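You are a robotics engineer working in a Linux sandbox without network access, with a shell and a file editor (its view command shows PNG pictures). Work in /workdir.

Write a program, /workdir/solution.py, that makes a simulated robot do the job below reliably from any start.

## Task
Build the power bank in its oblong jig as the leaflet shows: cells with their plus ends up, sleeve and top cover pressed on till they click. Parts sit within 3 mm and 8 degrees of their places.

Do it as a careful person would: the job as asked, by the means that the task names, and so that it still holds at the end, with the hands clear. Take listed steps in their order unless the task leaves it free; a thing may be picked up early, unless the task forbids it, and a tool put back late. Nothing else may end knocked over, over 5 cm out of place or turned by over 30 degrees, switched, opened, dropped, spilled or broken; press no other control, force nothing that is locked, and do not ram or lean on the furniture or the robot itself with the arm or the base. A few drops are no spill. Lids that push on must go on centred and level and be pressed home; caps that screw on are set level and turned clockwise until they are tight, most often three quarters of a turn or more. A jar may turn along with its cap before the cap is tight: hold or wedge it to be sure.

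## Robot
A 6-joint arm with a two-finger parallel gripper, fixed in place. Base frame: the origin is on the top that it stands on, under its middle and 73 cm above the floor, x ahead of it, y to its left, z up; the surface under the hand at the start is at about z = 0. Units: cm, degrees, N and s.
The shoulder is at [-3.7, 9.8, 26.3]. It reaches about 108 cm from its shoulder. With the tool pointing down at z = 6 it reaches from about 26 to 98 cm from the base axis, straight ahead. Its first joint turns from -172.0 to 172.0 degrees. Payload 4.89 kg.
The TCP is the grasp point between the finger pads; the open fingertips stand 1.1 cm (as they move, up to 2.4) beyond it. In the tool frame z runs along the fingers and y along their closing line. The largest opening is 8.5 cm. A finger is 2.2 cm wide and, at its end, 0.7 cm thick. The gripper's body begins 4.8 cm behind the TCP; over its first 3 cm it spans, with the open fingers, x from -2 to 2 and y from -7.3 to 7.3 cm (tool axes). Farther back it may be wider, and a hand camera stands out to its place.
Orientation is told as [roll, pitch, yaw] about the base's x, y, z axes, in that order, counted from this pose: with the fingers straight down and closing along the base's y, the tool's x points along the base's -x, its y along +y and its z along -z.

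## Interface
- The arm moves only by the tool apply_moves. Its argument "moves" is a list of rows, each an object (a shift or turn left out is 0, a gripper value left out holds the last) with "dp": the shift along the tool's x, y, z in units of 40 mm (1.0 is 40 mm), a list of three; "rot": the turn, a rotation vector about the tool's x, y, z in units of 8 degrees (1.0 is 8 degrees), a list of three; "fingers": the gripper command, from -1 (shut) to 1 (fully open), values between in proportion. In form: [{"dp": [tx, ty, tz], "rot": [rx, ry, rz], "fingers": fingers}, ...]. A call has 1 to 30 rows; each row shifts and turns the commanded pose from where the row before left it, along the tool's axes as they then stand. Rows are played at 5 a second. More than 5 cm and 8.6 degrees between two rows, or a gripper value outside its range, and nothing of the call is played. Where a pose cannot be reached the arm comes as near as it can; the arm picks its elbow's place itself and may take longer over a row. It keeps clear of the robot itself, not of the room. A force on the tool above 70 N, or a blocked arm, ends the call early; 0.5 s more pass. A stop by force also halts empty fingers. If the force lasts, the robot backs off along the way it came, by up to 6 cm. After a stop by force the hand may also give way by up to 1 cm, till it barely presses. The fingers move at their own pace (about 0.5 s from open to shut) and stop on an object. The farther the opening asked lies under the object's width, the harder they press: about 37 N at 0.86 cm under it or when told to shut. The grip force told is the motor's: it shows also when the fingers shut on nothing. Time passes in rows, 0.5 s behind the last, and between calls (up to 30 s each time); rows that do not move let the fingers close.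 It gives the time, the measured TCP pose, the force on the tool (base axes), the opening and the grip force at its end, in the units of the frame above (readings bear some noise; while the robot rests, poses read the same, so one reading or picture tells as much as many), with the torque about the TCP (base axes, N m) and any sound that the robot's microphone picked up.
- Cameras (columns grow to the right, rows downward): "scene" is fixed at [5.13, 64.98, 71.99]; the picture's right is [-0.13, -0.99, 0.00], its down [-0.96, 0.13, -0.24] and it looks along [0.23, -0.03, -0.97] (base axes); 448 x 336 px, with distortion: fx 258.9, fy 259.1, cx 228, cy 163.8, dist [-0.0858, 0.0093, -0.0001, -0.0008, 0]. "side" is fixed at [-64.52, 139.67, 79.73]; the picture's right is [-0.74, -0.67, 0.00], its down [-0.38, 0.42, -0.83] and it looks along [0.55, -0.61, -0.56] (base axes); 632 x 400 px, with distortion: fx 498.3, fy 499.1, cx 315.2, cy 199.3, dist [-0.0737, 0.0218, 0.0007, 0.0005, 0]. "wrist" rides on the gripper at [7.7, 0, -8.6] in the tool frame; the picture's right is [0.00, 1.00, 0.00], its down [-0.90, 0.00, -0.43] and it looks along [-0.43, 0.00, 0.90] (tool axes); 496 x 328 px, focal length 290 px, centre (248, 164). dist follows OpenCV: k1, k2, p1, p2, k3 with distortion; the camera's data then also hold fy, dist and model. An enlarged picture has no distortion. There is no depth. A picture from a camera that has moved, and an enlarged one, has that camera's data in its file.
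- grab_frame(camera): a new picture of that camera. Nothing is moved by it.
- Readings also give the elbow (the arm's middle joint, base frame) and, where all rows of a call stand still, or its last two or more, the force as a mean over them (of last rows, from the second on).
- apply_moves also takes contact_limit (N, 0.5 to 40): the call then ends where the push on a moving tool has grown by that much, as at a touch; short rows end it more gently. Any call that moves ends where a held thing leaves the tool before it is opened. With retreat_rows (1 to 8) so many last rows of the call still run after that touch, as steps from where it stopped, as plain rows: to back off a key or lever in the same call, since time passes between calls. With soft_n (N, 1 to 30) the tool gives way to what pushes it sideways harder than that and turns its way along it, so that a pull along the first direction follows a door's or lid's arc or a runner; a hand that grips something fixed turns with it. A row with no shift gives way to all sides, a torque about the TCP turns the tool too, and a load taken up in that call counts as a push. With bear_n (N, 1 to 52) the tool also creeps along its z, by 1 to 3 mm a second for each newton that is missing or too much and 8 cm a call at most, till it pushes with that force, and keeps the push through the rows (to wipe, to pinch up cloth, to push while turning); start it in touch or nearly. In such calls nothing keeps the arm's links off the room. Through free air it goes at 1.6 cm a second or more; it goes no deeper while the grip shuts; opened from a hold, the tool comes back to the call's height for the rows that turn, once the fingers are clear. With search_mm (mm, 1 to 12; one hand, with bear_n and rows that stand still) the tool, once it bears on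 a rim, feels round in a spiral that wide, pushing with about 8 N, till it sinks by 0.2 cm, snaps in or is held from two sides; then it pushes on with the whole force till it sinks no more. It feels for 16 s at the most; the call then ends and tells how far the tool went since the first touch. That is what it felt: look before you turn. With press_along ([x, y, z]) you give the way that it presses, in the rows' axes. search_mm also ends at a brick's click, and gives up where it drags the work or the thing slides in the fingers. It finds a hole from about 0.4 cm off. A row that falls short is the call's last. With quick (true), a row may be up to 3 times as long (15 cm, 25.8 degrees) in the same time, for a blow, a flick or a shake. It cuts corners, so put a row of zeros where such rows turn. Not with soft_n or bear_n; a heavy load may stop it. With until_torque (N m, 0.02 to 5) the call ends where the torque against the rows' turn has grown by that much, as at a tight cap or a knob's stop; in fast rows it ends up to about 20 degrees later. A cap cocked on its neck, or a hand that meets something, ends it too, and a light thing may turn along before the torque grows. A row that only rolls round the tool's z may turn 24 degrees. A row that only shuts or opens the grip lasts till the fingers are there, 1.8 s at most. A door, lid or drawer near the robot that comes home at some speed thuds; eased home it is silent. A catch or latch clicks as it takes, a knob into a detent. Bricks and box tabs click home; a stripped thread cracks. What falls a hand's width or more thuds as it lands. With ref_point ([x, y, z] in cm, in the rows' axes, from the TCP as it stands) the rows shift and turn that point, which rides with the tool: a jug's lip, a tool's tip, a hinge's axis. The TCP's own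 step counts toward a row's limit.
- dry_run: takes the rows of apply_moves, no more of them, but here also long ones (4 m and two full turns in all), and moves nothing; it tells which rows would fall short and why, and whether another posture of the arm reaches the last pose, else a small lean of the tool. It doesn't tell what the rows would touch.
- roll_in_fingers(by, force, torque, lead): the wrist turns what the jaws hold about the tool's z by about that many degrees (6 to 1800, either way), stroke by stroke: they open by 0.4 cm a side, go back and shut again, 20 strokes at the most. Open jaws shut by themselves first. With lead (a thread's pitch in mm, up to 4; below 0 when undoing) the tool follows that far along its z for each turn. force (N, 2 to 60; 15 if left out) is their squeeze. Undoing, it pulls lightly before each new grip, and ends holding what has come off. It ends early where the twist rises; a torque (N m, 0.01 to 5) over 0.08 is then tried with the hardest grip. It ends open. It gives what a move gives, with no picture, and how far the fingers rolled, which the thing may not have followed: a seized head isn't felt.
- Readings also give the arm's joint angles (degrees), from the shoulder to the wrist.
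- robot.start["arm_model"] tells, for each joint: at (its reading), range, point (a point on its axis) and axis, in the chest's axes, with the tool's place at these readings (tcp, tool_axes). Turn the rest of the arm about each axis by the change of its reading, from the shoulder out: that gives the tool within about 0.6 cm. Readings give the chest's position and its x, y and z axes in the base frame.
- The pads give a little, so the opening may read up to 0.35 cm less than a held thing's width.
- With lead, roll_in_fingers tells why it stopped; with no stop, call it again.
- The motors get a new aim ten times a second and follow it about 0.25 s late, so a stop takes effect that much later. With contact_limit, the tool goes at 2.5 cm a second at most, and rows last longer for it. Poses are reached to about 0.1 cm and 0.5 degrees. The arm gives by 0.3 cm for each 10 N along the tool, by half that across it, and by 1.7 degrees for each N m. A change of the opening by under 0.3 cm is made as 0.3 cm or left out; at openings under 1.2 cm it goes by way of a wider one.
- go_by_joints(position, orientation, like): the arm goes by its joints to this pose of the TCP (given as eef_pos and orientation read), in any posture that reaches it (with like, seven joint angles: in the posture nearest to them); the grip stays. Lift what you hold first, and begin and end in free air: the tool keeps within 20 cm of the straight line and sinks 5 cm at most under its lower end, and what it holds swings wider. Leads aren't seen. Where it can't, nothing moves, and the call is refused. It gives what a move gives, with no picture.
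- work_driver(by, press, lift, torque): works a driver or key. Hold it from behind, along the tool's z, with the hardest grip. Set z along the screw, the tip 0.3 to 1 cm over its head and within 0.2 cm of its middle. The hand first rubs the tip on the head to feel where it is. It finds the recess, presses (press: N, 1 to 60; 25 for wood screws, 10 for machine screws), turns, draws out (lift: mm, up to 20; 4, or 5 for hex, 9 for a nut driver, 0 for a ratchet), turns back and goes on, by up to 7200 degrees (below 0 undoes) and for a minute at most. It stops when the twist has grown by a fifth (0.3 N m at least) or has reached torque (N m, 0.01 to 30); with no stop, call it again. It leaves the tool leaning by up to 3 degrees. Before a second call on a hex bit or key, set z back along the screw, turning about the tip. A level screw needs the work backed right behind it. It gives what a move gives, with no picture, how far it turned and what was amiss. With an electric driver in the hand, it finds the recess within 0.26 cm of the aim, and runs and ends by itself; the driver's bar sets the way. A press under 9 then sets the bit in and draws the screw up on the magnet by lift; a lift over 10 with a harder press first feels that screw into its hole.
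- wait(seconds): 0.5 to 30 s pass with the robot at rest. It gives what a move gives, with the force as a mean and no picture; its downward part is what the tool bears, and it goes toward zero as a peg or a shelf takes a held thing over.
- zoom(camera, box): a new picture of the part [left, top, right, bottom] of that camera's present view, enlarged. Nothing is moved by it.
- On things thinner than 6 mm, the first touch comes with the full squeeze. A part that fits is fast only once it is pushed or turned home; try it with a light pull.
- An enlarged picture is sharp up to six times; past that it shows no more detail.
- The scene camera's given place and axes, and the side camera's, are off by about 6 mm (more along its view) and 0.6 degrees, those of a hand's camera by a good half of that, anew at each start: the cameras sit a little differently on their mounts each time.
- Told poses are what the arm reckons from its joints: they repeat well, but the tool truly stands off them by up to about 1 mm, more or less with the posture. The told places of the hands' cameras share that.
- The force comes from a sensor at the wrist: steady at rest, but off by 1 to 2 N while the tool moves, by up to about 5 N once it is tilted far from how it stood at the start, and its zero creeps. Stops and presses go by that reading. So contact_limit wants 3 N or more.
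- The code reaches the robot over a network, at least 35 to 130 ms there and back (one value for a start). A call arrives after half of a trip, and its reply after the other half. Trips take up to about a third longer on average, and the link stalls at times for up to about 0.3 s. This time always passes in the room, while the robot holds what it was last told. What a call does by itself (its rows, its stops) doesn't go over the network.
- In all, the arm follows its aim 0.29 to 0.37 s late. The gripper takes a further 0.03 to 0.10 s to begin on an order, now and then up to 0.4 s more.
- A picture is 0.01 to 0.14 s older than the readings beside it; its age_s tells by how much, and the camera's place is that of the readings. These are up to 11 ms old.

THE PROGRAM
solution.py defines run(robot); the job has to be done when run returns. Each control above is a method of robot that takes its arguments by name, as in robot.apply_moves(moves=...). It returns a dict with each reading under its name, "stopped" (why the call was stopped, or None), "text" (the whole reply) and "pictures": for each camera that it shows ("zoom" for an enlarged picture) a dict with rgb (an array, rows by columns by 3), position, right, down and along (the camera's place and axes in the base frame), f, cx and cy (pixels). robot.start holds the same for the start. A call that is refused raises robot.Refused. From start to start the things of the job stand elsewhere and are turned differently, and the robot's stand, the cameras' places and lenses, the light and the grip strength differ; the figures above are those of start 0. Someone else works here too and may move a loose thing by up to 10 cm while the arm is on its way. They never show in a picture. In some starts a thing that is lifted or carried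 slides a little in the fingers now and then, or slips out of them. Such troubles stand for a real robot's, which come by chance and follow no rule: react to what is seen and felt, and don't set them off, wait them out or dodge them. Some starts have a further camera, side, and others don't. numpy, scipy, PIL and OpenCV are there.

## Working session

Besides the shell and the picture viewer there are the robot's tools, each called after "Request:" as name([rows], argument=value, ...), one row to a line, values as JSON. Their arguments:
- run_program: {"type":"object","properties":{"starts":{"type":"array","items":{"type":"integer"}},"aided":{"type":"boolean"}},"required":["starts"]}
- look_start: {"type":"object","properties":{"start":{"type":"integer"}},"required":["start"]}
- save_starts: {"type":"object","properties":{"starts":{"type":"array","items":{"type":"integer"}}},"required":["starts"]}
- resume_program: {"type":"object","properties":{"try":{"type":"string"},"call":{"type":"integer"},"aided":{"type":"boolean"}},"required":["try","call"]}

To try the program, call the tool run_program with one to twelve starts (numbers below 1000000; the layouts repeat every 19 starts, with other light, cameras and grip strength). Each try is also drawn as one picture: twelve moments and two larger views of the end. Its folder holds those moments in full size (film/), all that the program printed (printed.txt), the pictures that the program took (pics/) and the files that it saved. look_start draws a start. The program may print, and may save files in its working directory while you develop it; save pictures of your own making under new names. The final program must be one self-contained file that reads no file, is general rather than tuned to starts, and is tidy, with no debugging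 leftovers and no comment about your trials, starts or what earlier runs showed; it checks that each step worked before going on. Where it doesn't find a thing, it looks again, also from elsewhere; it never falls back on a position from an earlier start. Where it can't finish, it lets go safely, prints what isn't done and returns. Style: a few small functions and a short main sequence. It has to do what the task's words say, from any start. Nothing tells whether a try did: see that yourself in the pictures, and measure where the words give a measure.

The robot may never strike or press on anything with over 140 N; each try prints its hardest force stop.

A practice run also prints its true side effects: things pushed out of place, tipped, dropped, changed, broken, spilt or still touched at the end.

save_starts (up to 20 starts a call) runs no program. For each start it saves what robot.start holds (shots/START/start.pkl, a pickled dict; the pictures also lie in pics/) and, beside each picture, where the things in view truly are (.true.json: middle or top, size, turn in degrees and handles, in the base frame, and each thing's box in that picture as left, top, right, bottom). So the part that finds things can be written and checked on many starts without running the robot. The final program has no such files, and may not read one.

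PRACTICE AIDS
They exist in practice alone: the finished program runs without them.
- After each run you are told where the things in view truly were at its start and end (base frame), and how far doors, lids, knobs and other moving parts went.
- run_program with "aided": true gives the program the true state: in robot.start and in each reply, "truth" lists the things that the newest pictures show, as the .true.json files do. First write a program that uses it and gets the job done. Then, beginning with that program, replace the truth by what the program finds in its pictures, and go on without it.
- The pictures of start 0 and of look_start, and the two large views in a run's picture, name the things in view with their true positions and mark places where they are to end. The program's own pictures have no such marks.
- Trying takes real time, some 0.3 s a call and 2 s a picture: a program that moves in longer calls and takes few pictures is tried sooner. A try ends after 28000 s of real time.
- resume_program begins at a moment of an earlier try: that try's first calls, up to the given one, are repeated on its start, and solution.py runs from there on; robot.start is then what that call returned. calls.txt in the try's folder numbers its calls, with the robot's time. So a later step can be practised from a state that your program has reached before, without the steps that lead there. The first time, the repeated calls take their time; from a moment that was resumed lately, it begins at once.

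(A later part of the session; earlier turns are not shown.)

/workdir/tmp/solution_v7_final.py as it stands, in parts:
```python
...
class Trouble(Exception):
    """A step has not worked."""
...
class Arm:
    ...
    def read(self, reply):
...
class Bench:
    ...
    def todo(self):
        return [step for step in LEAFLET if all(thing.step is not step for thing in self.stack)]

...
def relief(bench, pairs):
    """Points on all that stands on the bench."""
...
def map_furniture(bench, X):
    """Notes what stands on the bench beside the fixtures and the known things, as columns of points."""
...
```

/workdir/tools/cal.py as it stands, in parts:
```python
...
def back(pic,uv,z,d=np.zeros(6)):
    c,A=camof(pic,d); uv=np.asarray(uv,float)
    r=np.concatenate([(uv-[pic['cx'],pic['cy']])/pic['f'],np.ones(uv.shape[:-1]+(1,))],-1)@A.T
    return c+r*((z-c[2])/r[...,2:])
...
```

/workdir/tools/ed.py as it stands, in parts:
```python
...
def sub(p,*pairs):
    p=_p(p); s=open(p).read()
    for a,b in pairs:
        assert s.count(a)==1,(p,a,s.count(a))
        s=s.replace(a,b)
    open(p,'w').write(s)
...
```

View /workdir/tmp/a.png

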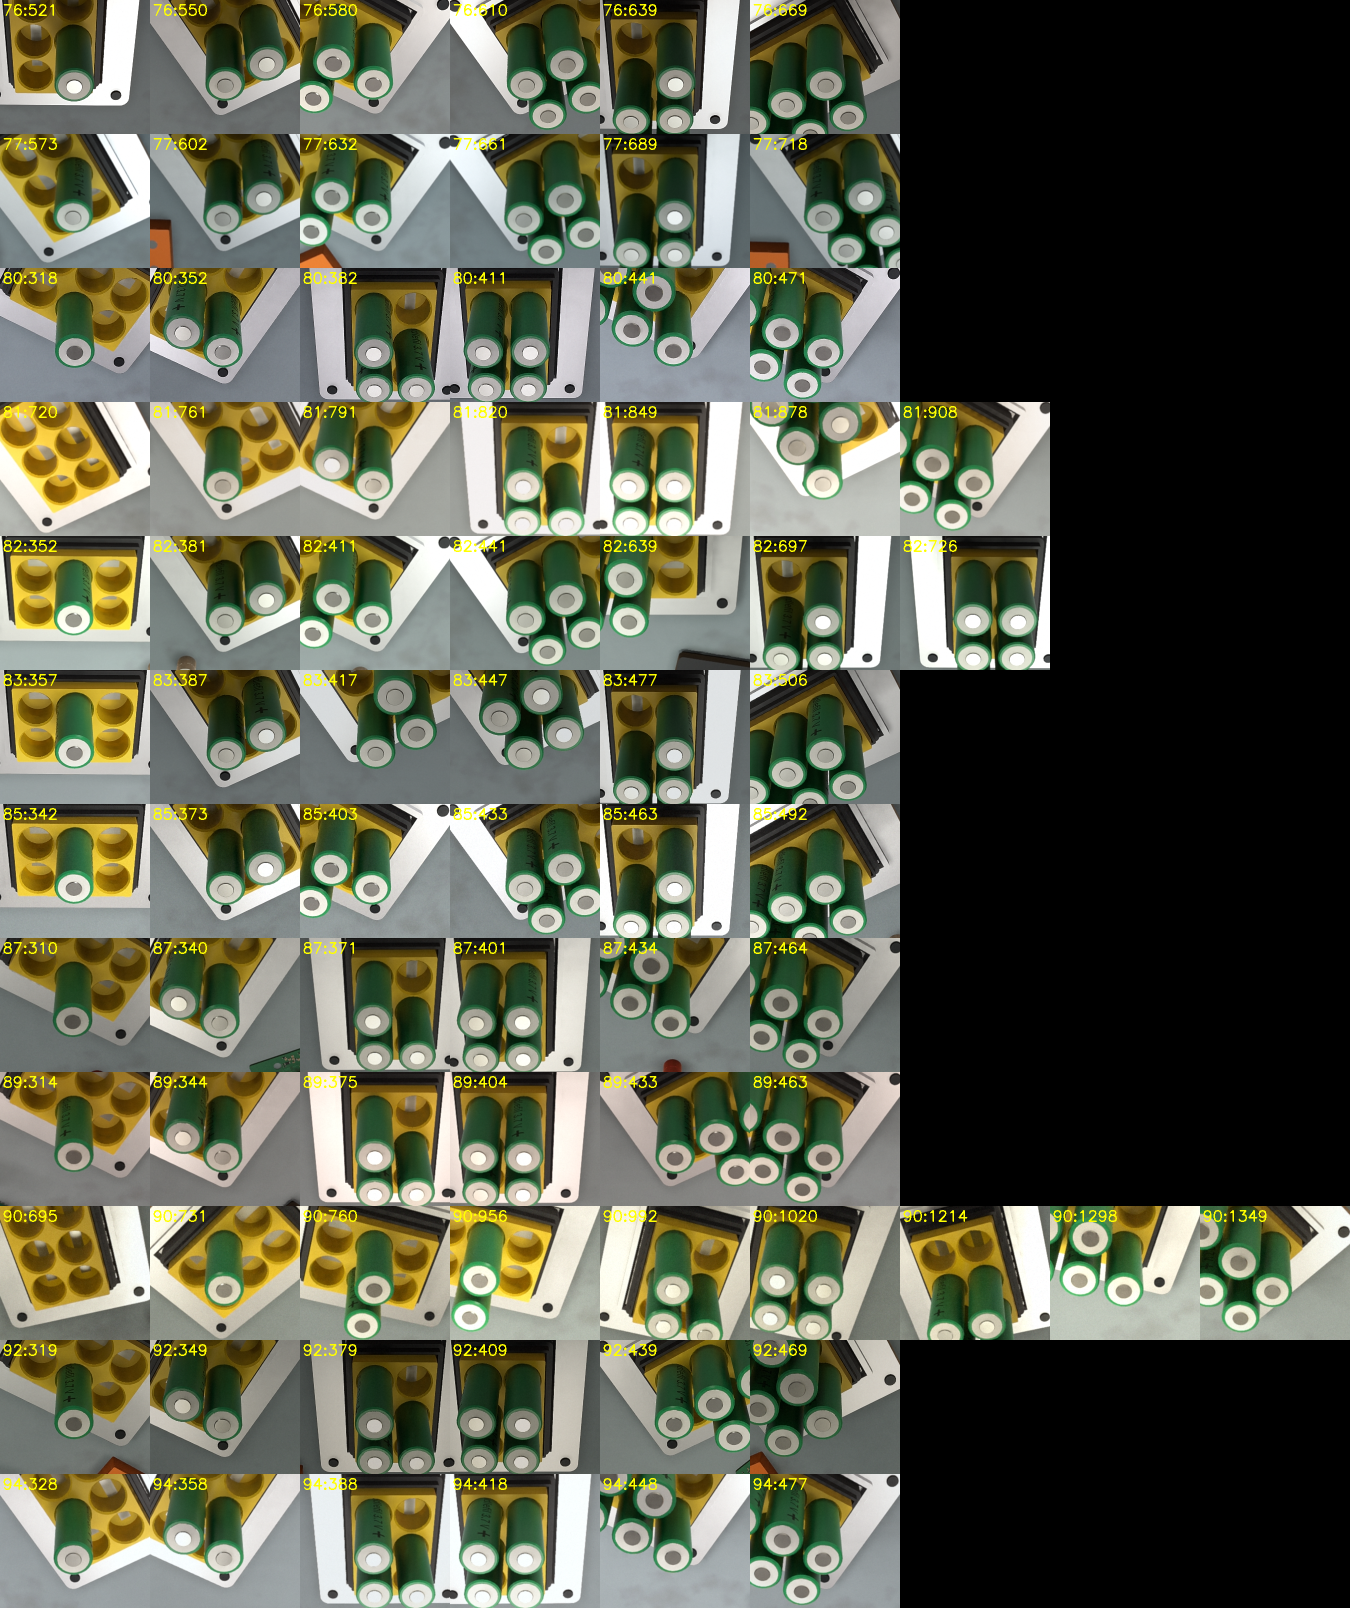

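View /workdir/runs/030_start90/film.png

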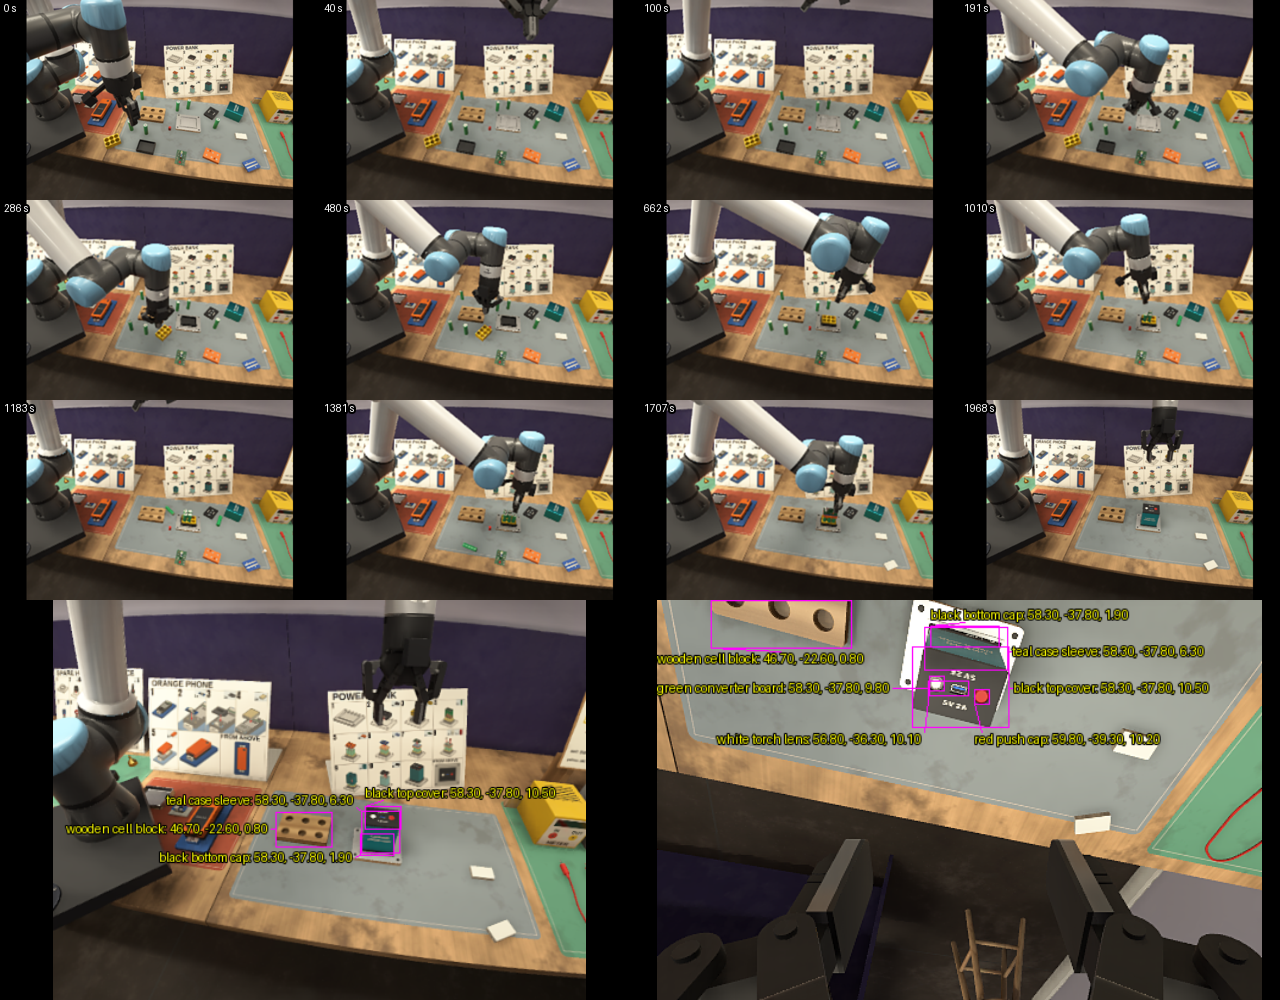

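```bash
cd /workdir && cat > tools/before.py <<'EOF'
"""The calls and close-ups just before each further survey of a run."""
import sys, glob, json, os, numpy as np, cv2
rows = []
for run in sorted(sum((glob.glob(f'/workdir/runs/{a}*') for a in sys.argv[1:]), [])):
    calls = [l.split() for l in open(run + '/calls.txt')]
    grabs = [int(c[0]) for c in calls if c[3] == 'grab_frame']
    firsts = [b for a, b in zip(grabs, grabs[1:]) if b - a > 45]
    for n in firsts:
        print(run.split('start')[-1], n, calls[n - 1][1], ' '.join(c[3][0] for c in calls[n - 36:n]))
        zs = [k for k in range(n - 60, n) if os.path.exists(f'{run}/pics/{k:03d}_zoom.png')][-5:]
        row = []
        for k in zs:
            im = cv2.resize(cv2.imread(f'{run}/pics/{k:03d}_zoom.png'), (248, 164))
            cv2.putText(im, f"{run.split('start')[-1]}:{k} ({n})", (3, 15), 0, 0.5, (0, 255, 255), 2)
            row.append(im)
        rows.append(np.hstack([np.zeros_like(row[0])] * (5 - len(row)) + row))
cv2.imwrite('/workdir/tmp/a.png', np.vstack(rows))
EOF
python3 tools/before.py 029 030
```

```text
76 251 276.4 a a a a w z a a a a a a w z a w z a w z a w z a a a a z w a a a a a w g
80 530 799.8 a z a a a a w z a a a a a w z a w z a w z a w z a a a a z w a a a a w g
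81 254 281.4 w z a w z a w z a w z a w z a w z a w z a a a a z a a a a w a a a a w g
81 509 559.9 a a w z a a a a a a w z a w z a w z a w z a a a a z a a a w a a a a w g
82 425 614.7 a w z a a a a a a w z a w z a w z a w z a a a a z a a a a w a a a a w g
85 523 798.1 z a a a a w z a a a a a a w z a w z a w z a w z a a a a z w a a a a w g
90 261 294.7 a w z a a a a a a w z a w z a w z a w z a a a a z a a a a w a a a a w g
90 487 550.5 a a w z a a a a a a w z a w z a w z a w z a a a a z a a a w a a a a w g
90 742 839.1 a w z a a a a a a w z a w z a w z a w z a a a a z a a a a w a a a a w g
90 995 1101.0 a a a w z a a a a a a w z a w z a w z a w z a a a a z a a a a w a a w g
```

View /workdir/tmp/a.png

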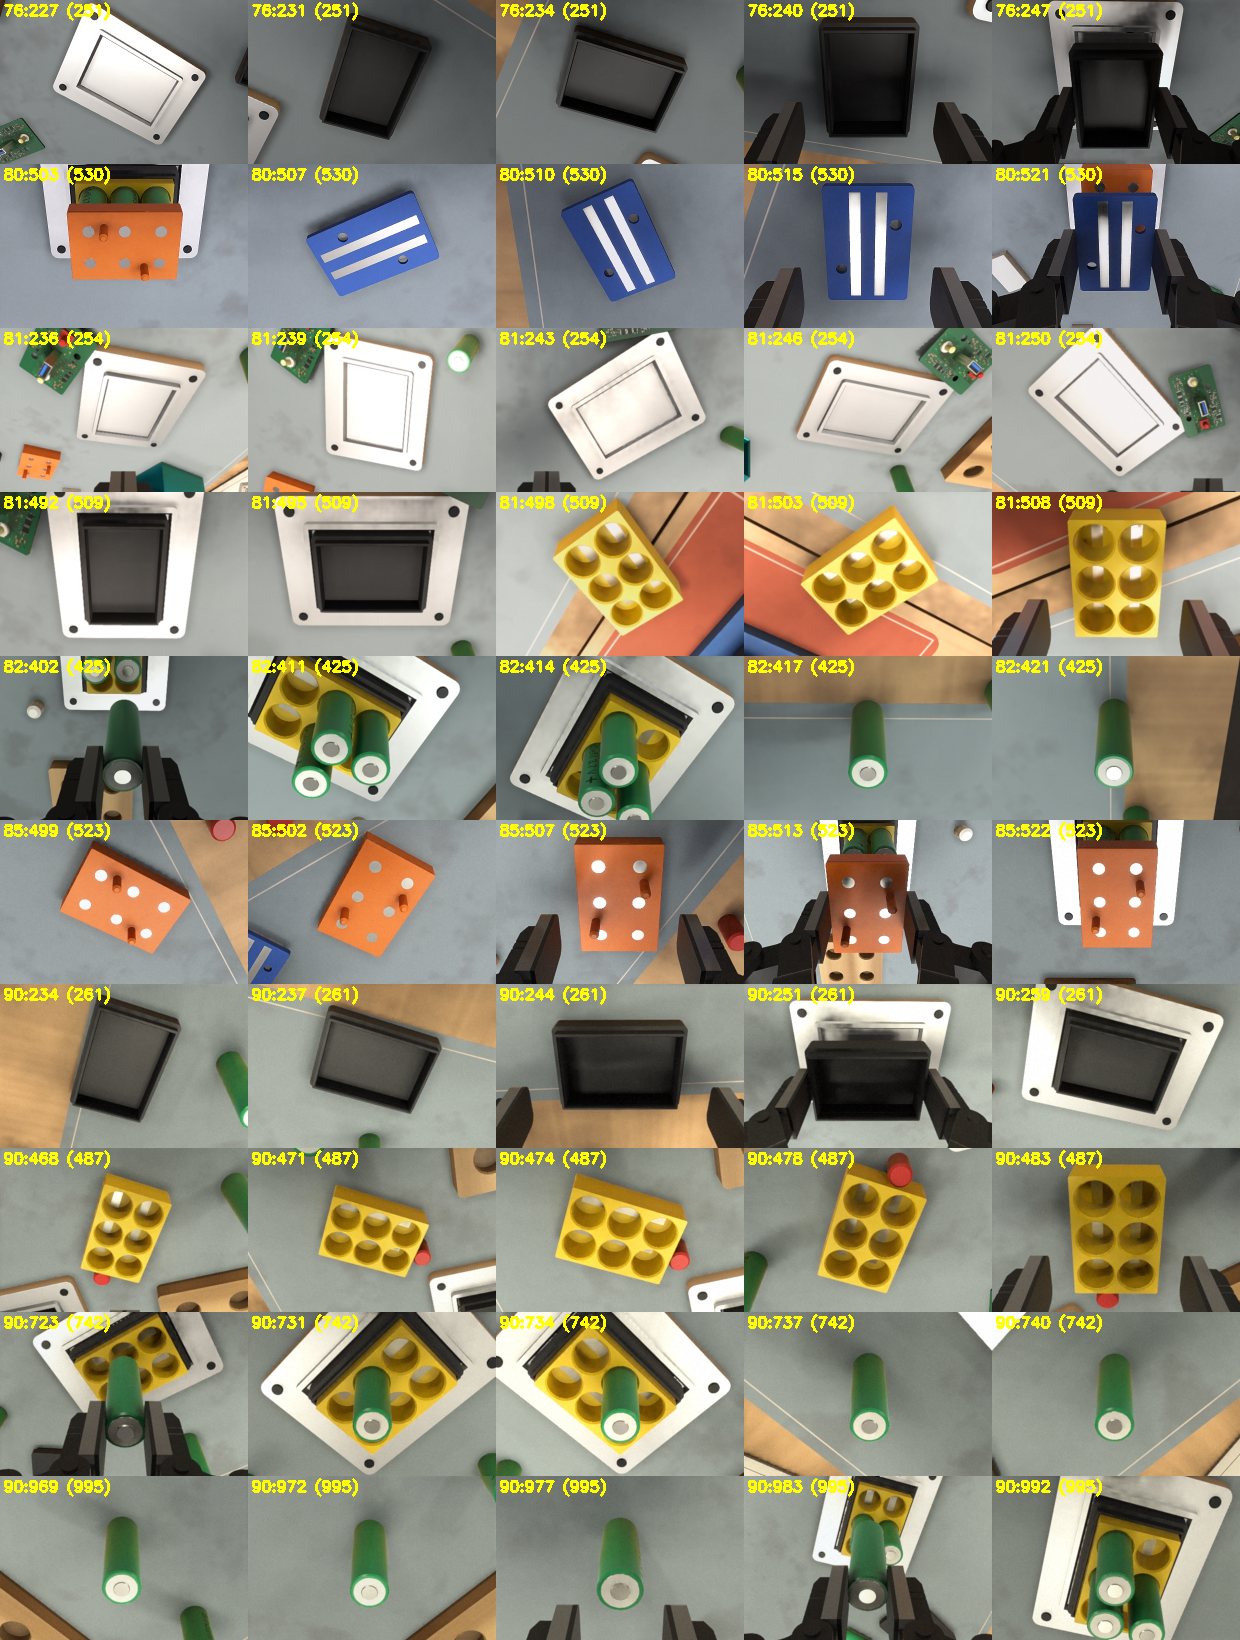

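```bash
cd /workdir && cat > tools/before.py <<'EOF'
"""The calls and close-ups just before each further survey of a run, and the first two after it."""
import sys, glob, json, os, numpy as np, cv2
rows = []
for run in sorted(sum((glob.glob(f'/workdir/runs/{a}*') for a in sys.argv[1:]), [])):
    calls = [l.split() for l in open(run + '/calls.txt')]
    pics = sorted(glob.glob(run + '/pics/*_zoom.png'), key=lambda f: int(f.split('/')[-1].split('_')[0]))
    zooms = [int(c[0]) for c in calls if c[3] == 'zoom']
    assert len(pics) == len(zooms), (len(pics), len(zooms))
    grabs = [int(c[0]) for c in calls if c[3] == 'grab_frame']
    firsts = [b for a, b in zip(grabs, grabs[1:]) if b - a > 25]
    for n in firsts:
        end = next((a for a, b in zip(grabs, grabs[1:] + [9999]) if a >= n and b - a > 25))
        print(run.split('start')[-1], n, calls[n - 1][1], ' '.join(c[3][0] for c in calls[n - 24:n]))
        zs = [k for k in range(len(zooms)) if zooms[k] < n][-3:] + [k for k in range(len(zooms)) if zooms[k] > end + 4][:4]
        row = []
        for k in zs:
            im = cv2.resize(cv2.imread(pics[k]), (200, 132))
            cv2.putText(im, f"{run.split('start')[-1]}:{zooms[k]} ({n})", (3, 15), 0, 0.5, (0, 255, 255), 2)
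            row.append(im)
        rows.append(np.hstack(row))
cv2.imwrite('/workdir/tmp/a.png', np.vstack(rows))
EOF
python3 tools/before.py 029 030
```

```text
76 251 276.4 w z a w z a w z a w z a a a a z w a a a a a w g
77 226 227.7 a w z a w z a w z a w z a a a a z w a a a a w g
80 530 799.8 a w z a w z a w z a w z a a a a z w a a a a w g
81 254 281.4 w z a w z a w z a a a a z a a a a w a a a a w g
81 509 559.9 a w z a w z a w z a a a a z a a a w a a a a w g
82 425 614.7 w z a w z a w z a a a a z a a a a w a a a a w g
85 523 798.1 a w z a w z a w z a w z a a a a z w a a a a w g
90 261 294.7 w z a w z a w z a a a a z a a a a w a a a a w g
90 487 550.5 a w z a w z a w z a a a a z a a a w a a a a w g
90 742 839.1 w z a w z a w z a a a a z a a a a w a a a a w g
90 995 1101.0 z a w z a w z a w z a a a a z a a a a w a a w g
```

View /workdir/tmp/a.png

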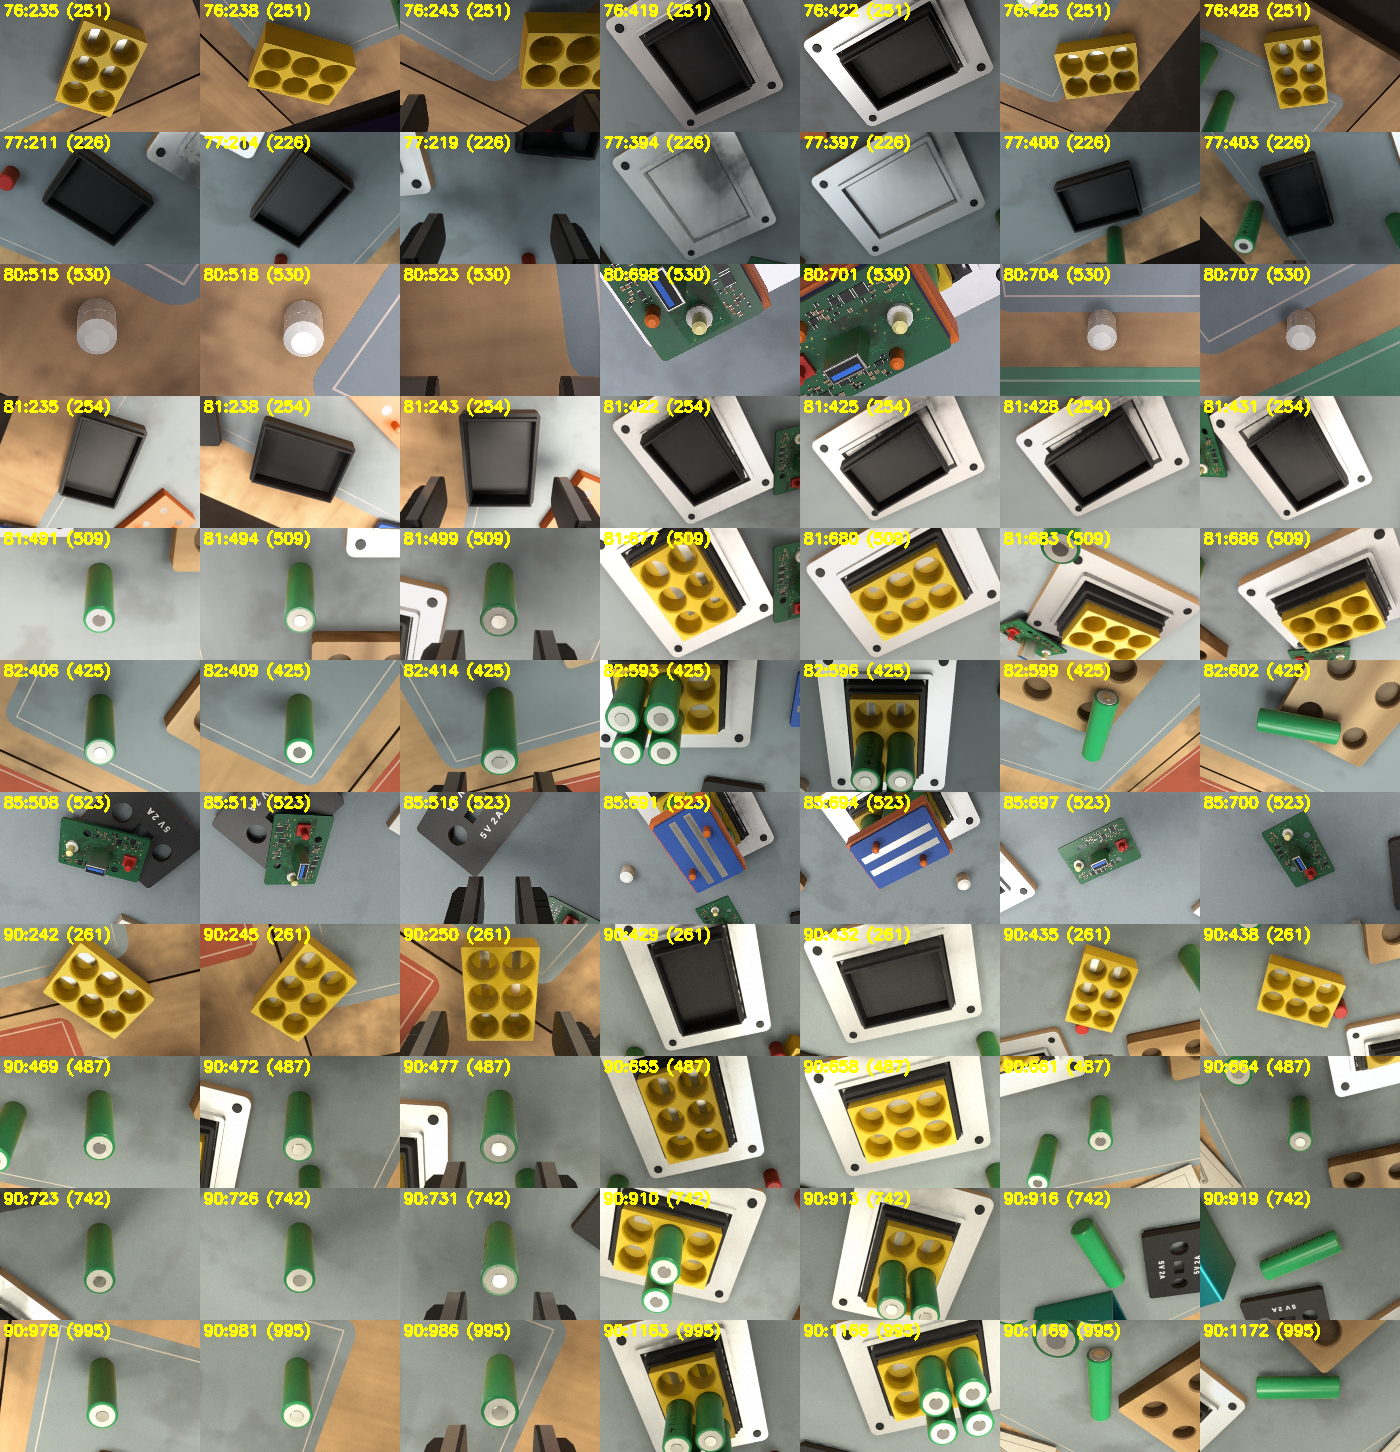

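```bash
cd /workdir && sed -n 55,135p runs/028_start67/log.txt | cut -c1-170
```

```text
[  343] fit030 pre yellow spacer [55.8, -4.49, -0.01, 16.73, 0.0, -0.0] sup 0.89 d [0.06, -0.03, 0.0, -0.0, -0.0, 0.08]
[  344]   grip 4.52 4.5 [-0.4, -0.2, -0.8]
[  348] fit031 hand yellow spacer [78.12, 14.24, 4.7, -0.69, 0.14, -0.5] sup 0.93 d [0.08, -0.12, -0.01, -0.3, 0.14, -0.53]
[  348]   in hand [-0.09, -0.1, 0.01, 0.3, 0.14, 0.53] 0.93 4.52
[  350]    stop: stopped in row 9: the force on the tool changed by as much as was asked ["stopped in row 9: the force on the tool changed by as much as was asked; the co
[  350]   PUT yellow spacer [-0.02, -0.01, 0.0, -0.09, -0.06, 0.11] [0.4, -0.1, 0.8] False
[  357] fit032 refine yellow spacer [77.94, 14.34, 1.41, 0.2, -0.0, -0.0] sup 0.89 d [-0.02, -0.0, -0.01, 0.09, 0.06, 0.09]
[  357] PLACED yellow spacer True [-0.04, -0.01, -0.01, -0.0, -0.0, 0.2] [-0.08, -0.05, 1.39, 0.22, -0.0, -0.0]
[  364] fit033 refine cell [79.4, 24.14, 0.04, 135.76, 0.0, -0.0] sup 0.81 d [-0.12, -0.05, 0.06, 0.0, 0.0, -89.88]
[  364]   way round -0.0 -0.3 
[  365] pick cell [79.4, 24.14, 7.88, 0.76, -0.0, -0.0] 1.82
[  367] fit034 pre cell [79.43, 24.14, 0.04, 135.78, 0.0, -0.0] sup 0.94 d [-0.02, -0.02, -0.0, -0.0, 0.0, 0.02]
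[  367]   grip 1.79 1.82 [0.2, -1.0, -0.3]
[  370] fit035 hand cell [77.99, 13.15, 5.53, 60.41, -0.65, -0.86] sup 0.81 d [-0.03, -0.04, -0.04, -0.79, -0.72, 0.05]
[  370]   in hand [-0.05, -0.14, 0.04, -1.07, -0.04, -0.05] 0.81 1.79
[  372]    stop: stopped in row 11: the force on the tool changed by as much as was asked ["stopped in row 11: the force on the tool changed by as much as was asked; the 
[  372]   PUT cell [0.05, 0.02, -0.03, 0.13, -0.09, 0.21] [-0.1, -0.5, -1.3] False
[  377] fit036 refine cell [77.92, 13.41, 1.64, 92.68, 0.0, 0.0] sup 0.77 d [0.05, 0.06, 0.06, -0.19, 0.08, 32.27]
[  377]   way round -0.0 -0.3 
[  377] PLACED cell True [0.13, 0.03, 0.06, -0.0, 0.0, 2.48] [-0.11, -0.98, 1.63, 92.7, 0.0, 0.0]
[  386] fit037 refine cell [59.58, 7.17, 0.06, 103.66, 0.0, 0.0] sup 0.76 d [0.14, 0.12, 0.06, -0.0, 0.0, 52.03]
[  386]   way round -0.0 -0.3 
[  394] pick cell [59.58, 7.17, 7.9, -1.34, -0.0, -0.0] 1.82
[  396] fit038 pre cell [59.6, 7.13, 0.06, 103.73, 0.0, -0.0] sup 0.85 d [-0.04, -0.0, -0.0, -0.0, 0.0, 0.07]
[  397]   grip 1.79 1.82 [-0.4, -0.3, -0.4]
[  401] fit039 hand cell [77.94, 15.56, 10.03, -164.67, -0.32, -0.26] sup 0.95 d [-0.06, -0.11, -0.11, -0.34, -0.61, 0.06]
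[  401]   in hand [-0.1, -0.13, 0.11, -0.68, -0.17, -0.06] 0.95 1.79
[  403]    stop: stopped in row 20: the force on the tool changed by as much as was asked ["stopped in row 20: the force on the tool changed by as much as was asked; the 
[  403]   PUT cell [-0.01, 0.04, 1.95, 0.25, 0.06, 0.22] [0.1, -0.6, -0.4] False
[  404]    stop: stopped in row 4: the force on the tool changed by as much as was asked ["stopped in row 4: the force on the tool changed by as much as was asked; the co
[  404]   PUT cell [-0.01, -0.02, 1.94, 0.03, 0.01, 0.22] [0.1, -1.4, -0.5] False
[  406] fit040 hand cell [77.99, 15.39, 10.09, -165.04, 0.11, -0.23] sup 0.94 d [0.02, -0.01, -0.02, 0.08, -0.2, 0.04]
[  406]   in hand [-0.02, -0.01, 0.02, -0.17, 0.13, -0.04] 0.94 1.79
[  408]    stop: stopped in row 20: the force on the tool changed by as much as was asked ["stopped in row 20: the force on the tool changed by as much as was asked; the 
[  408]   PUT cell [-0.02, 0.04, 1.93, -0.25, 0.01, 0.16] [0.4, -1.1, 0.5] False
[  409]    stop: stopped in row 4: the force on the tool changed by as much as was asked ["stopped in row 4: the force on the tool changed by as much as was asked; the co
[  409]   PUT cell [0.01, 0.02, 1.93, -0.13, 0.08, -0.14] [0.3, -0.7, 0.5] False
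[  411] fit041 hand cell [77.93, 15.36, 10.01, -164.9, -0.02, -0.08] sup 0.96 d [-0.0, 0.0, -0.01, 0.07, -0.01, 0.04]
[  411]   in hand [-0.01, -0.0, 0.01, 0.01, 0.07, -0.04] 0.96 1.79
[  413]    stop: stopped in row 20: the force on the tool changed by as much as was asked ["stopped in row 20: the force on the tool changed by as much as was asked; the 
[  413]   PUT cell [0.03, -0.08, 1.91, -0.08, -0.02, 0.11] [-0.3, -0.8, 0.8] False
[  415]    stop: stopped in row 3: the force on the tool changed by as much as was asked ["stopped in row 3: the force on the tool changed by as much as was asked; the co
[  415]   PUT cell [0.1, 0.05, 1.92, 0.28, -0.22, 0.01] [-0.1, -0.6, -0.2] False
[  415] TROUBLE the cell does not go in
[  424]    stop: stopped in row 15: the force on the tool changed by as much as was asked ["stopped in row 15: the force on the tool changed by as much as was asked; the 
[  483] peak MB 480
[  512] fit042 refine sleeve [83.72, 2.0, 2.49, 37.81, -0.0, 90.0] sup 0.77 d [0.01, -0.05, 0.01, -0.0, 0.06, 0.0]
[  515] fit043 refine cell [61.05, 26.46, -0.12, -4.55, 0.0, 0.0] sup 0.73 d [-0.0, 0.01, -0.04, -0.0, -0.0, 4.49]
[  518] fit044 refine cell [54.58, 26.34, -0.12, 5.78, 0.0, -0.0] sup 0.77 d [-0.0, -0.0, -0.04, -0.0, -0.0, 29.39]
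[  521] fit045 refine cell [50.8, 2.23, -0.05, 37.67, 0.0, 0.0] sup 0.67 d [0.02, 0.01, -0.02, 0.0, -0.0, -11.38]
[  527] fit046 refine lens [71.7, 5.85, 0.09, -150.22, 0.0, 0.0] sup 0.69 d [-0.01, -0.01, 0.01, -0.0, -0.0, 56.44]
[  530] fit047 refine top cover [89.55, 24.18, -0.07, 36.85, -0.0, 0.0] sup 0.87 d [0.02, 0.01, -0.04, -0.0, -0.0, -0.01]
[  533] fit048 refine cell [48.57, 12.02, -0.02, 20.89, 0.0, -0.0] sup 0.67 d [-0.0, 0.0, -0.05, -0.0, -0.0, 6.56]
[  536] fit049 refine contact plate [100.85, -3.76, 1.18, 158.23, -0.0, -0.0] sup 0.86 d [0.03, -0.01, 0.02, -0.0, -0.0, -0.06]
[  541] fit050 refine orange spacer [90.21, 9.62, 0.16, 169.13, -0.0, 0.0] sup 0.9 d [-0.0, -0.01, -0.01, 0.0, -0.0, 0.01]
[  544] fit051 refine board [101.19, 34.33, 0.0, 104.12, 0.0, 0.0] sup 0.72 d [0.0, 0.0, -0.01, 0.0, -0.0, -0.04]
[  547] fit052 refine push cap [68.7, 16.62, 0.13, 51.25, 0.0, -0.0] sup 0.86 d [0.01, 0.0, 0.03, -0.0, -0.0, 30.07]
[  551] fit053 refine cell [59.95, 4.26, -0.08, 58.8, 0.0, 0.0] sup 0.72 d [-0.14, 0.22, 0.03, -0.14, 0.02, -46.6]
[  551] missing []
[  551]   clumps [(36, [86.1, -1.2, 6.0]), (19, [88.5, -4.3, 6.0]), (6, [74.1, 9.0, 1.2]), (4, [71.4, 16.4, 0.8]), (4, [97.5, -2.0, 0.9]), (6, [102.2, 35.3, 0.9])]
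[  567] fit054 refine cell [60.03, 4.5, -0.06, -66.35, 0.0, -0.0] sup 0.71 d [0.25, 0.06, 0.03, 0.0, 0.0, -125.15]
[  567]   way round -0.01 -0.3 
[  571] pick cell [60.03, 4.5, 7.78, -6.35, 0.0, 0.0] 1.82
[  574] fit055 pre cell [60.05, 4.44, -0.06, -66.2, 0.0, 0.0] sup 0.91 d [0.07, -0.01, 0.0, -0.0, -0.0, 0.15]
[  575]   grip 1.79 1.82 [0.1, -1.6, -0.9]
[  578] fit056 hand cell [77.96, 15.54, 10.07, 30.07, 0.05, 0.1] sup 0.94 d [0.07, 0.03, -0.03, 0.2, 0.22, 0.02]
[  578]   in hand [-0.05, -0.09, 0.03, -0.29, -0.06, -0.02] 0.94 1.79
[  582]    stop: stopped in row 26: the force on the tool changed by as much as was asked ["stopped in row 26: the force on the tool changed by as much as was asked; the 
[  582]   PUT cell [0.11, 0.05, -0.08, -0.1, -0.3, -0.12] [0.9, -0.7, -0.6] False
[  589] fit057 refine cell [77.95, 15.38, 1.6, -164.47, 0.0, 0.0] sup 0.87 d [-0.08, -0.1, 0.02, 0.08, 0.54, 165.45]
[  589]   way round -0.0 -0.3 
[  589] PLACED cell True [-0.01, 0.02, 0.02, -0.0, 0.0, 0.33] [-0.07, 0.99, 1.59, -164.45, 0.0, -0.0]
[  595] fit058 refine cell [61.13, 26.6, 0.07, 122.4, 0.0, -0.0] sup 0.76 d [0.07, 0.15, 0.2, -0.0, -0.0, 126.95]
[  595]   way round -0.01 -0.3 
[  601] pick cell [61.13, 26.6, 7.91, 17.4, -0.0, -0.0] 1.82
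[  604] fit059 pre cell [61.14, 26.56, 0.07, 122.7, 0.0, -0.0] sup 0.85 d [-0.05, 0.01, -0.0, -0.0, 0.0, 0.31]
[  605]   grip 1.85 1.82 [0.7, -0.8, -0.4]
[  607] fit060 hand cell [75.82, 13.23, 10.12, 105.12, -0.6, -0.27] sup 0.88 d [-0.01, -0.02, -0.03, -0.08, -0.65, 0.02]
[  607]   in hand [-0.04, -0.09, 0.03, -0.65, 0.09, -0.02] 0.88 1.85
[  610]    stop: stopped in row 26: the force on the tool changed by as much as was asked ["stopped in row 26: the force on the tool changed by as much as was asked; the 
[  610]   PUT cell [0.01, -0.01, 0.04, -0.06, 0.17, 0.12] [0.1, -1.1, -0.1] False
```

```bash
cd /workdir && cat tools/ed.py; grep -n "def face_leaflet" -A32 src/f_finding.py; grep -n "def put_in" -B1 -A22 src/h_main.py
```

```text
def _p(p): return '/workdir/src/'+p+('' if p.endswith('.py') else '.py')
def sub(p,*pairs):
    p=_p(p); s=open(p).read()
    for a,b in pairs:
        assert s.count(a)==1,(p,a,s.count(a))
        s=s.replace(a,b)
    open(p,'w').write(s)
def cut(p,a,b,new):
    p=_p(p); s=open(p).read(); i=s.index(a); j=s.index(b,i) if b else len(s)
    open(p,'w').write(s[:i]+new+s[j:])
254:def face_leaflet(bench):
255-    """Turns the jig's pose so that its y points to the leaflet, and fences off the walls and signs at the back."""
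256-    jig, tall = bench.stack[0], bench.furniture[bench.furniture[:, 2] > 14]
257-    if not len(tall):
258-        raise Trouble('the leaflet is not to be seen')
259-    if np.median(apply(inv(jig.T), tall)[:, 1]) < 0:
260-        jig.T = jig.T @ pose(yaw=180)
261-    back = np.percentile(apply(inv(jig.T), tall)[:, 1], 90) + 2
262-    fence = [lattice([x], [back - np.clip(abs(x) - 30, 0, 13)], range(0, 80, 2)) for x in range(-80, 80, 2)]
263-    bench.fixtures = apply(jig.T, np.concatenate(fence))
264-    bench.furniture = np.r_[bench.furniture, bench.fixtures]
265-
266-
267-def get_to_know(bench):
268-    """Finds the jig, the parts and the free places between them."""
269-    jig = find_jig(bench)
270-    bench.stack.append(jig)
271-    pairs = survey(bench)
272-    map_furniture(bench, relief(bench, pairs))
273-    face_leaflet(bench)
274-    calibrate(bench, jig)
275-    take_stock(bench, pairs)
276-    map_furniture(bench, relief(bench, pairs))
277-    rests = [apply(thing.T, skin([REST])) for thing in bench.loose if thing.part is PLATE]
278-    bench.fixtures = np.concatenate([bench.furniture] + rests)
279-    corners = np.concatenate([jig.points()] + [thing.middle()[None] for thing in bench.loose])
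280-    sides = ConvexHull(corners[:, :2]).equations
281-    grid = apply(jig.T, lattice(range(-40, 41, 2), range(-24, 25, 2), [0])) * [1, 1, 0]
282-    bench.spots = [at for at in grid if (sides @ [*at[:2], 1]).max() < -1 and 40 < norm((at - SHOULDER)[:2]) < 85]
283-
284-
51-
52:def put_in(bench, step, goal):
53-    """Lowers the held part into its place, presses it on if it has to click, and lets go."""
54-    arm, dropping = bench.arm, goal[2, 3] > bench.seat(step)[2, 3] + 1
55-    height = bench.summit() + 0.5 - goal[2, 3]
56-    for _ in range(3):
57-        bring(bench, goal, height + 1.5)
58-        short = height - 0.3
59-        for _ in range(2):
60-            short = lower(bench, goal, short + 0.3, 0 if dropping else 4 if step.part in ROUND else 6)
61-            if (short < 0.4 and press(bench)) if step.part in CLICKING else short < 0.3:
62-                thing = let_go(bench)
63-                thing.T = raised(thing.T, bench.seat(step)[2, 3] - thing.T[2, 3])
64-                return
65-        arm.line(raised(arm.aim, height + 1.5 - short), step=1)
66-    raise Trouble(f'the {step.part.name} does not go in')
67-
68-
69-def check_seat(bench, step):
70-    """Looks whether the step's part sits in its place, and if so counts it to the stack."""
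71-    place = bench.seat(step)
72-    thing = next((t for t in bench.loose if t.part is step.part and norm((t.T - place)[:3, 3]) < 1), None)
73-    if thing is None:
74-        return False
```

```bash
cd /workdir && python3 - <<'EOF'
import sys; sys.path.insert(0, 'tools')
from ed import sub
sub('f_finding',
 ('''def face_leaflet(bench):
    """Turns the jig's pose so that its y points to the leaflet, and fences off the walls and signs at the back."""
    jig, tall = bench.stack[0], bench.furniture[bench.furniture[:, 2] > 14]
    if not len(tall):
        raise Trouble('the leaflet is not to be seen')
''', '''def find_leaflet(bench):
    """Surveys the bench from one place after another. Gives the views, and points on the leaflet's upper half."""
    for aside in (0, 10, -10):
        pairs = survey(bench, aside)
        map_furniture(bench, relief(bench, pairs))
        tall = bench.furniture[bench.furniture[:, 2] > 14]
        if len(tall):
            return pairs, tall
    raise Trouble('the leaflet is not to be seen')


def face_leaflet(bench, tall):
    """Turns the jig's pose so that its y points to the leaflet, and fences off the walls and signs at the back."""
    jig = bench.stack[0]
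'''),
 ('''    pairs = survey(bench)
    map_furniture(bench, relief(bench, pairs))
    face_leaflet(bench)
''', '''    pairs, tall = find_leaflet(bench)
    face_leaflet(bench, tall)
'''),
 ('def survey(bench, aside=0):', 'def survey(bench, aside):'))
sub('h_main',
 ('''        print(f'Stopped because {trouble}. Not built in: {", ".join(step.part.name for step in bench.todo())}.')
''', '''        left = ', '.join(step.part.name for step in bench.todo()) or 'nothing'
        print(f'Stopped because {trouble}. Still to be built in: {left}.')
'''))
EOF
sed -i "s/Gives the views, and points on the leaflet's upper half\./Gives the views, and points on the leaflet and signs./" src/f_finding.py
grep -n "survey(" src/*.py; python3 tools/build.py final && python3 tools/names.py solution.py | grep -v "unused local"; diff tmp/solution_v7_final.py solution.py; python3 -c "import ast;ast.parse(open('solution.py').read())"; rm -rf tmp/src_v8; cp -r src tmp/src_v8; cp solution.py tmp/solution_v8_final.py
```

```text
src/f_finding.py:75:def survey(bench, aside):
src/f_finding.py:241:    trace, pairs = bench.arm.T[:3, 3], survey(bench, aside)
src/f_finding.py:257:        pairs = survey(bench, aside)
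final 1350 lines
unused globals {'run'}
long lines []
796c796
< def survey(bench, aside=0):
---
> def survey(bench, aside):
968c968,979
< def face_leaflet(bench):
---
> def find_leaflet(bench):
>     """Surveys the bench from one place after another. Gives the views, and points on the leaflet and signs."""
>     for aside in (0, 10, -10):
>         pairs = survey(bench, aside)
>         map_furniture(bench, relief(bench, pairs))
>         tall = bench.furniture[bench.furniture[:, 2] > 14]
>         if len(tall):
>             return pairs, tall
>     raise Trouble('the leaflet is not to be seen')
> 
> 
> def face_leaflet(bench, tall):
970,972c981
<     jig, tall = bench.stack[0], bench.furniture[bench.furniture[:, 2] > 14]
<     if not len(tall):
<         raise Trouble('the leaflet is not to be seen')
---
>     jig = bench.stack[0]
985,987c994,995
<     pairs = survey(bench)
<     map_furniture(bench, relief(bench, pairs))
<     face_leaflet(bench)
---
>     pairs, tall = find_leaflet(bench)
>     face_leaflet(bench, tall)
1341c1349,1350
<         print(f'Stopped because {trouble}. Not built in: {", ".join(step.part.name for step in bench.todo())}.')
---
>         left = ', '.join(step.part.name for step in bench.todo()) or 'nothing'
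>         print(f'Stopped because {trouble}. Still to be built in: {left}.')
```

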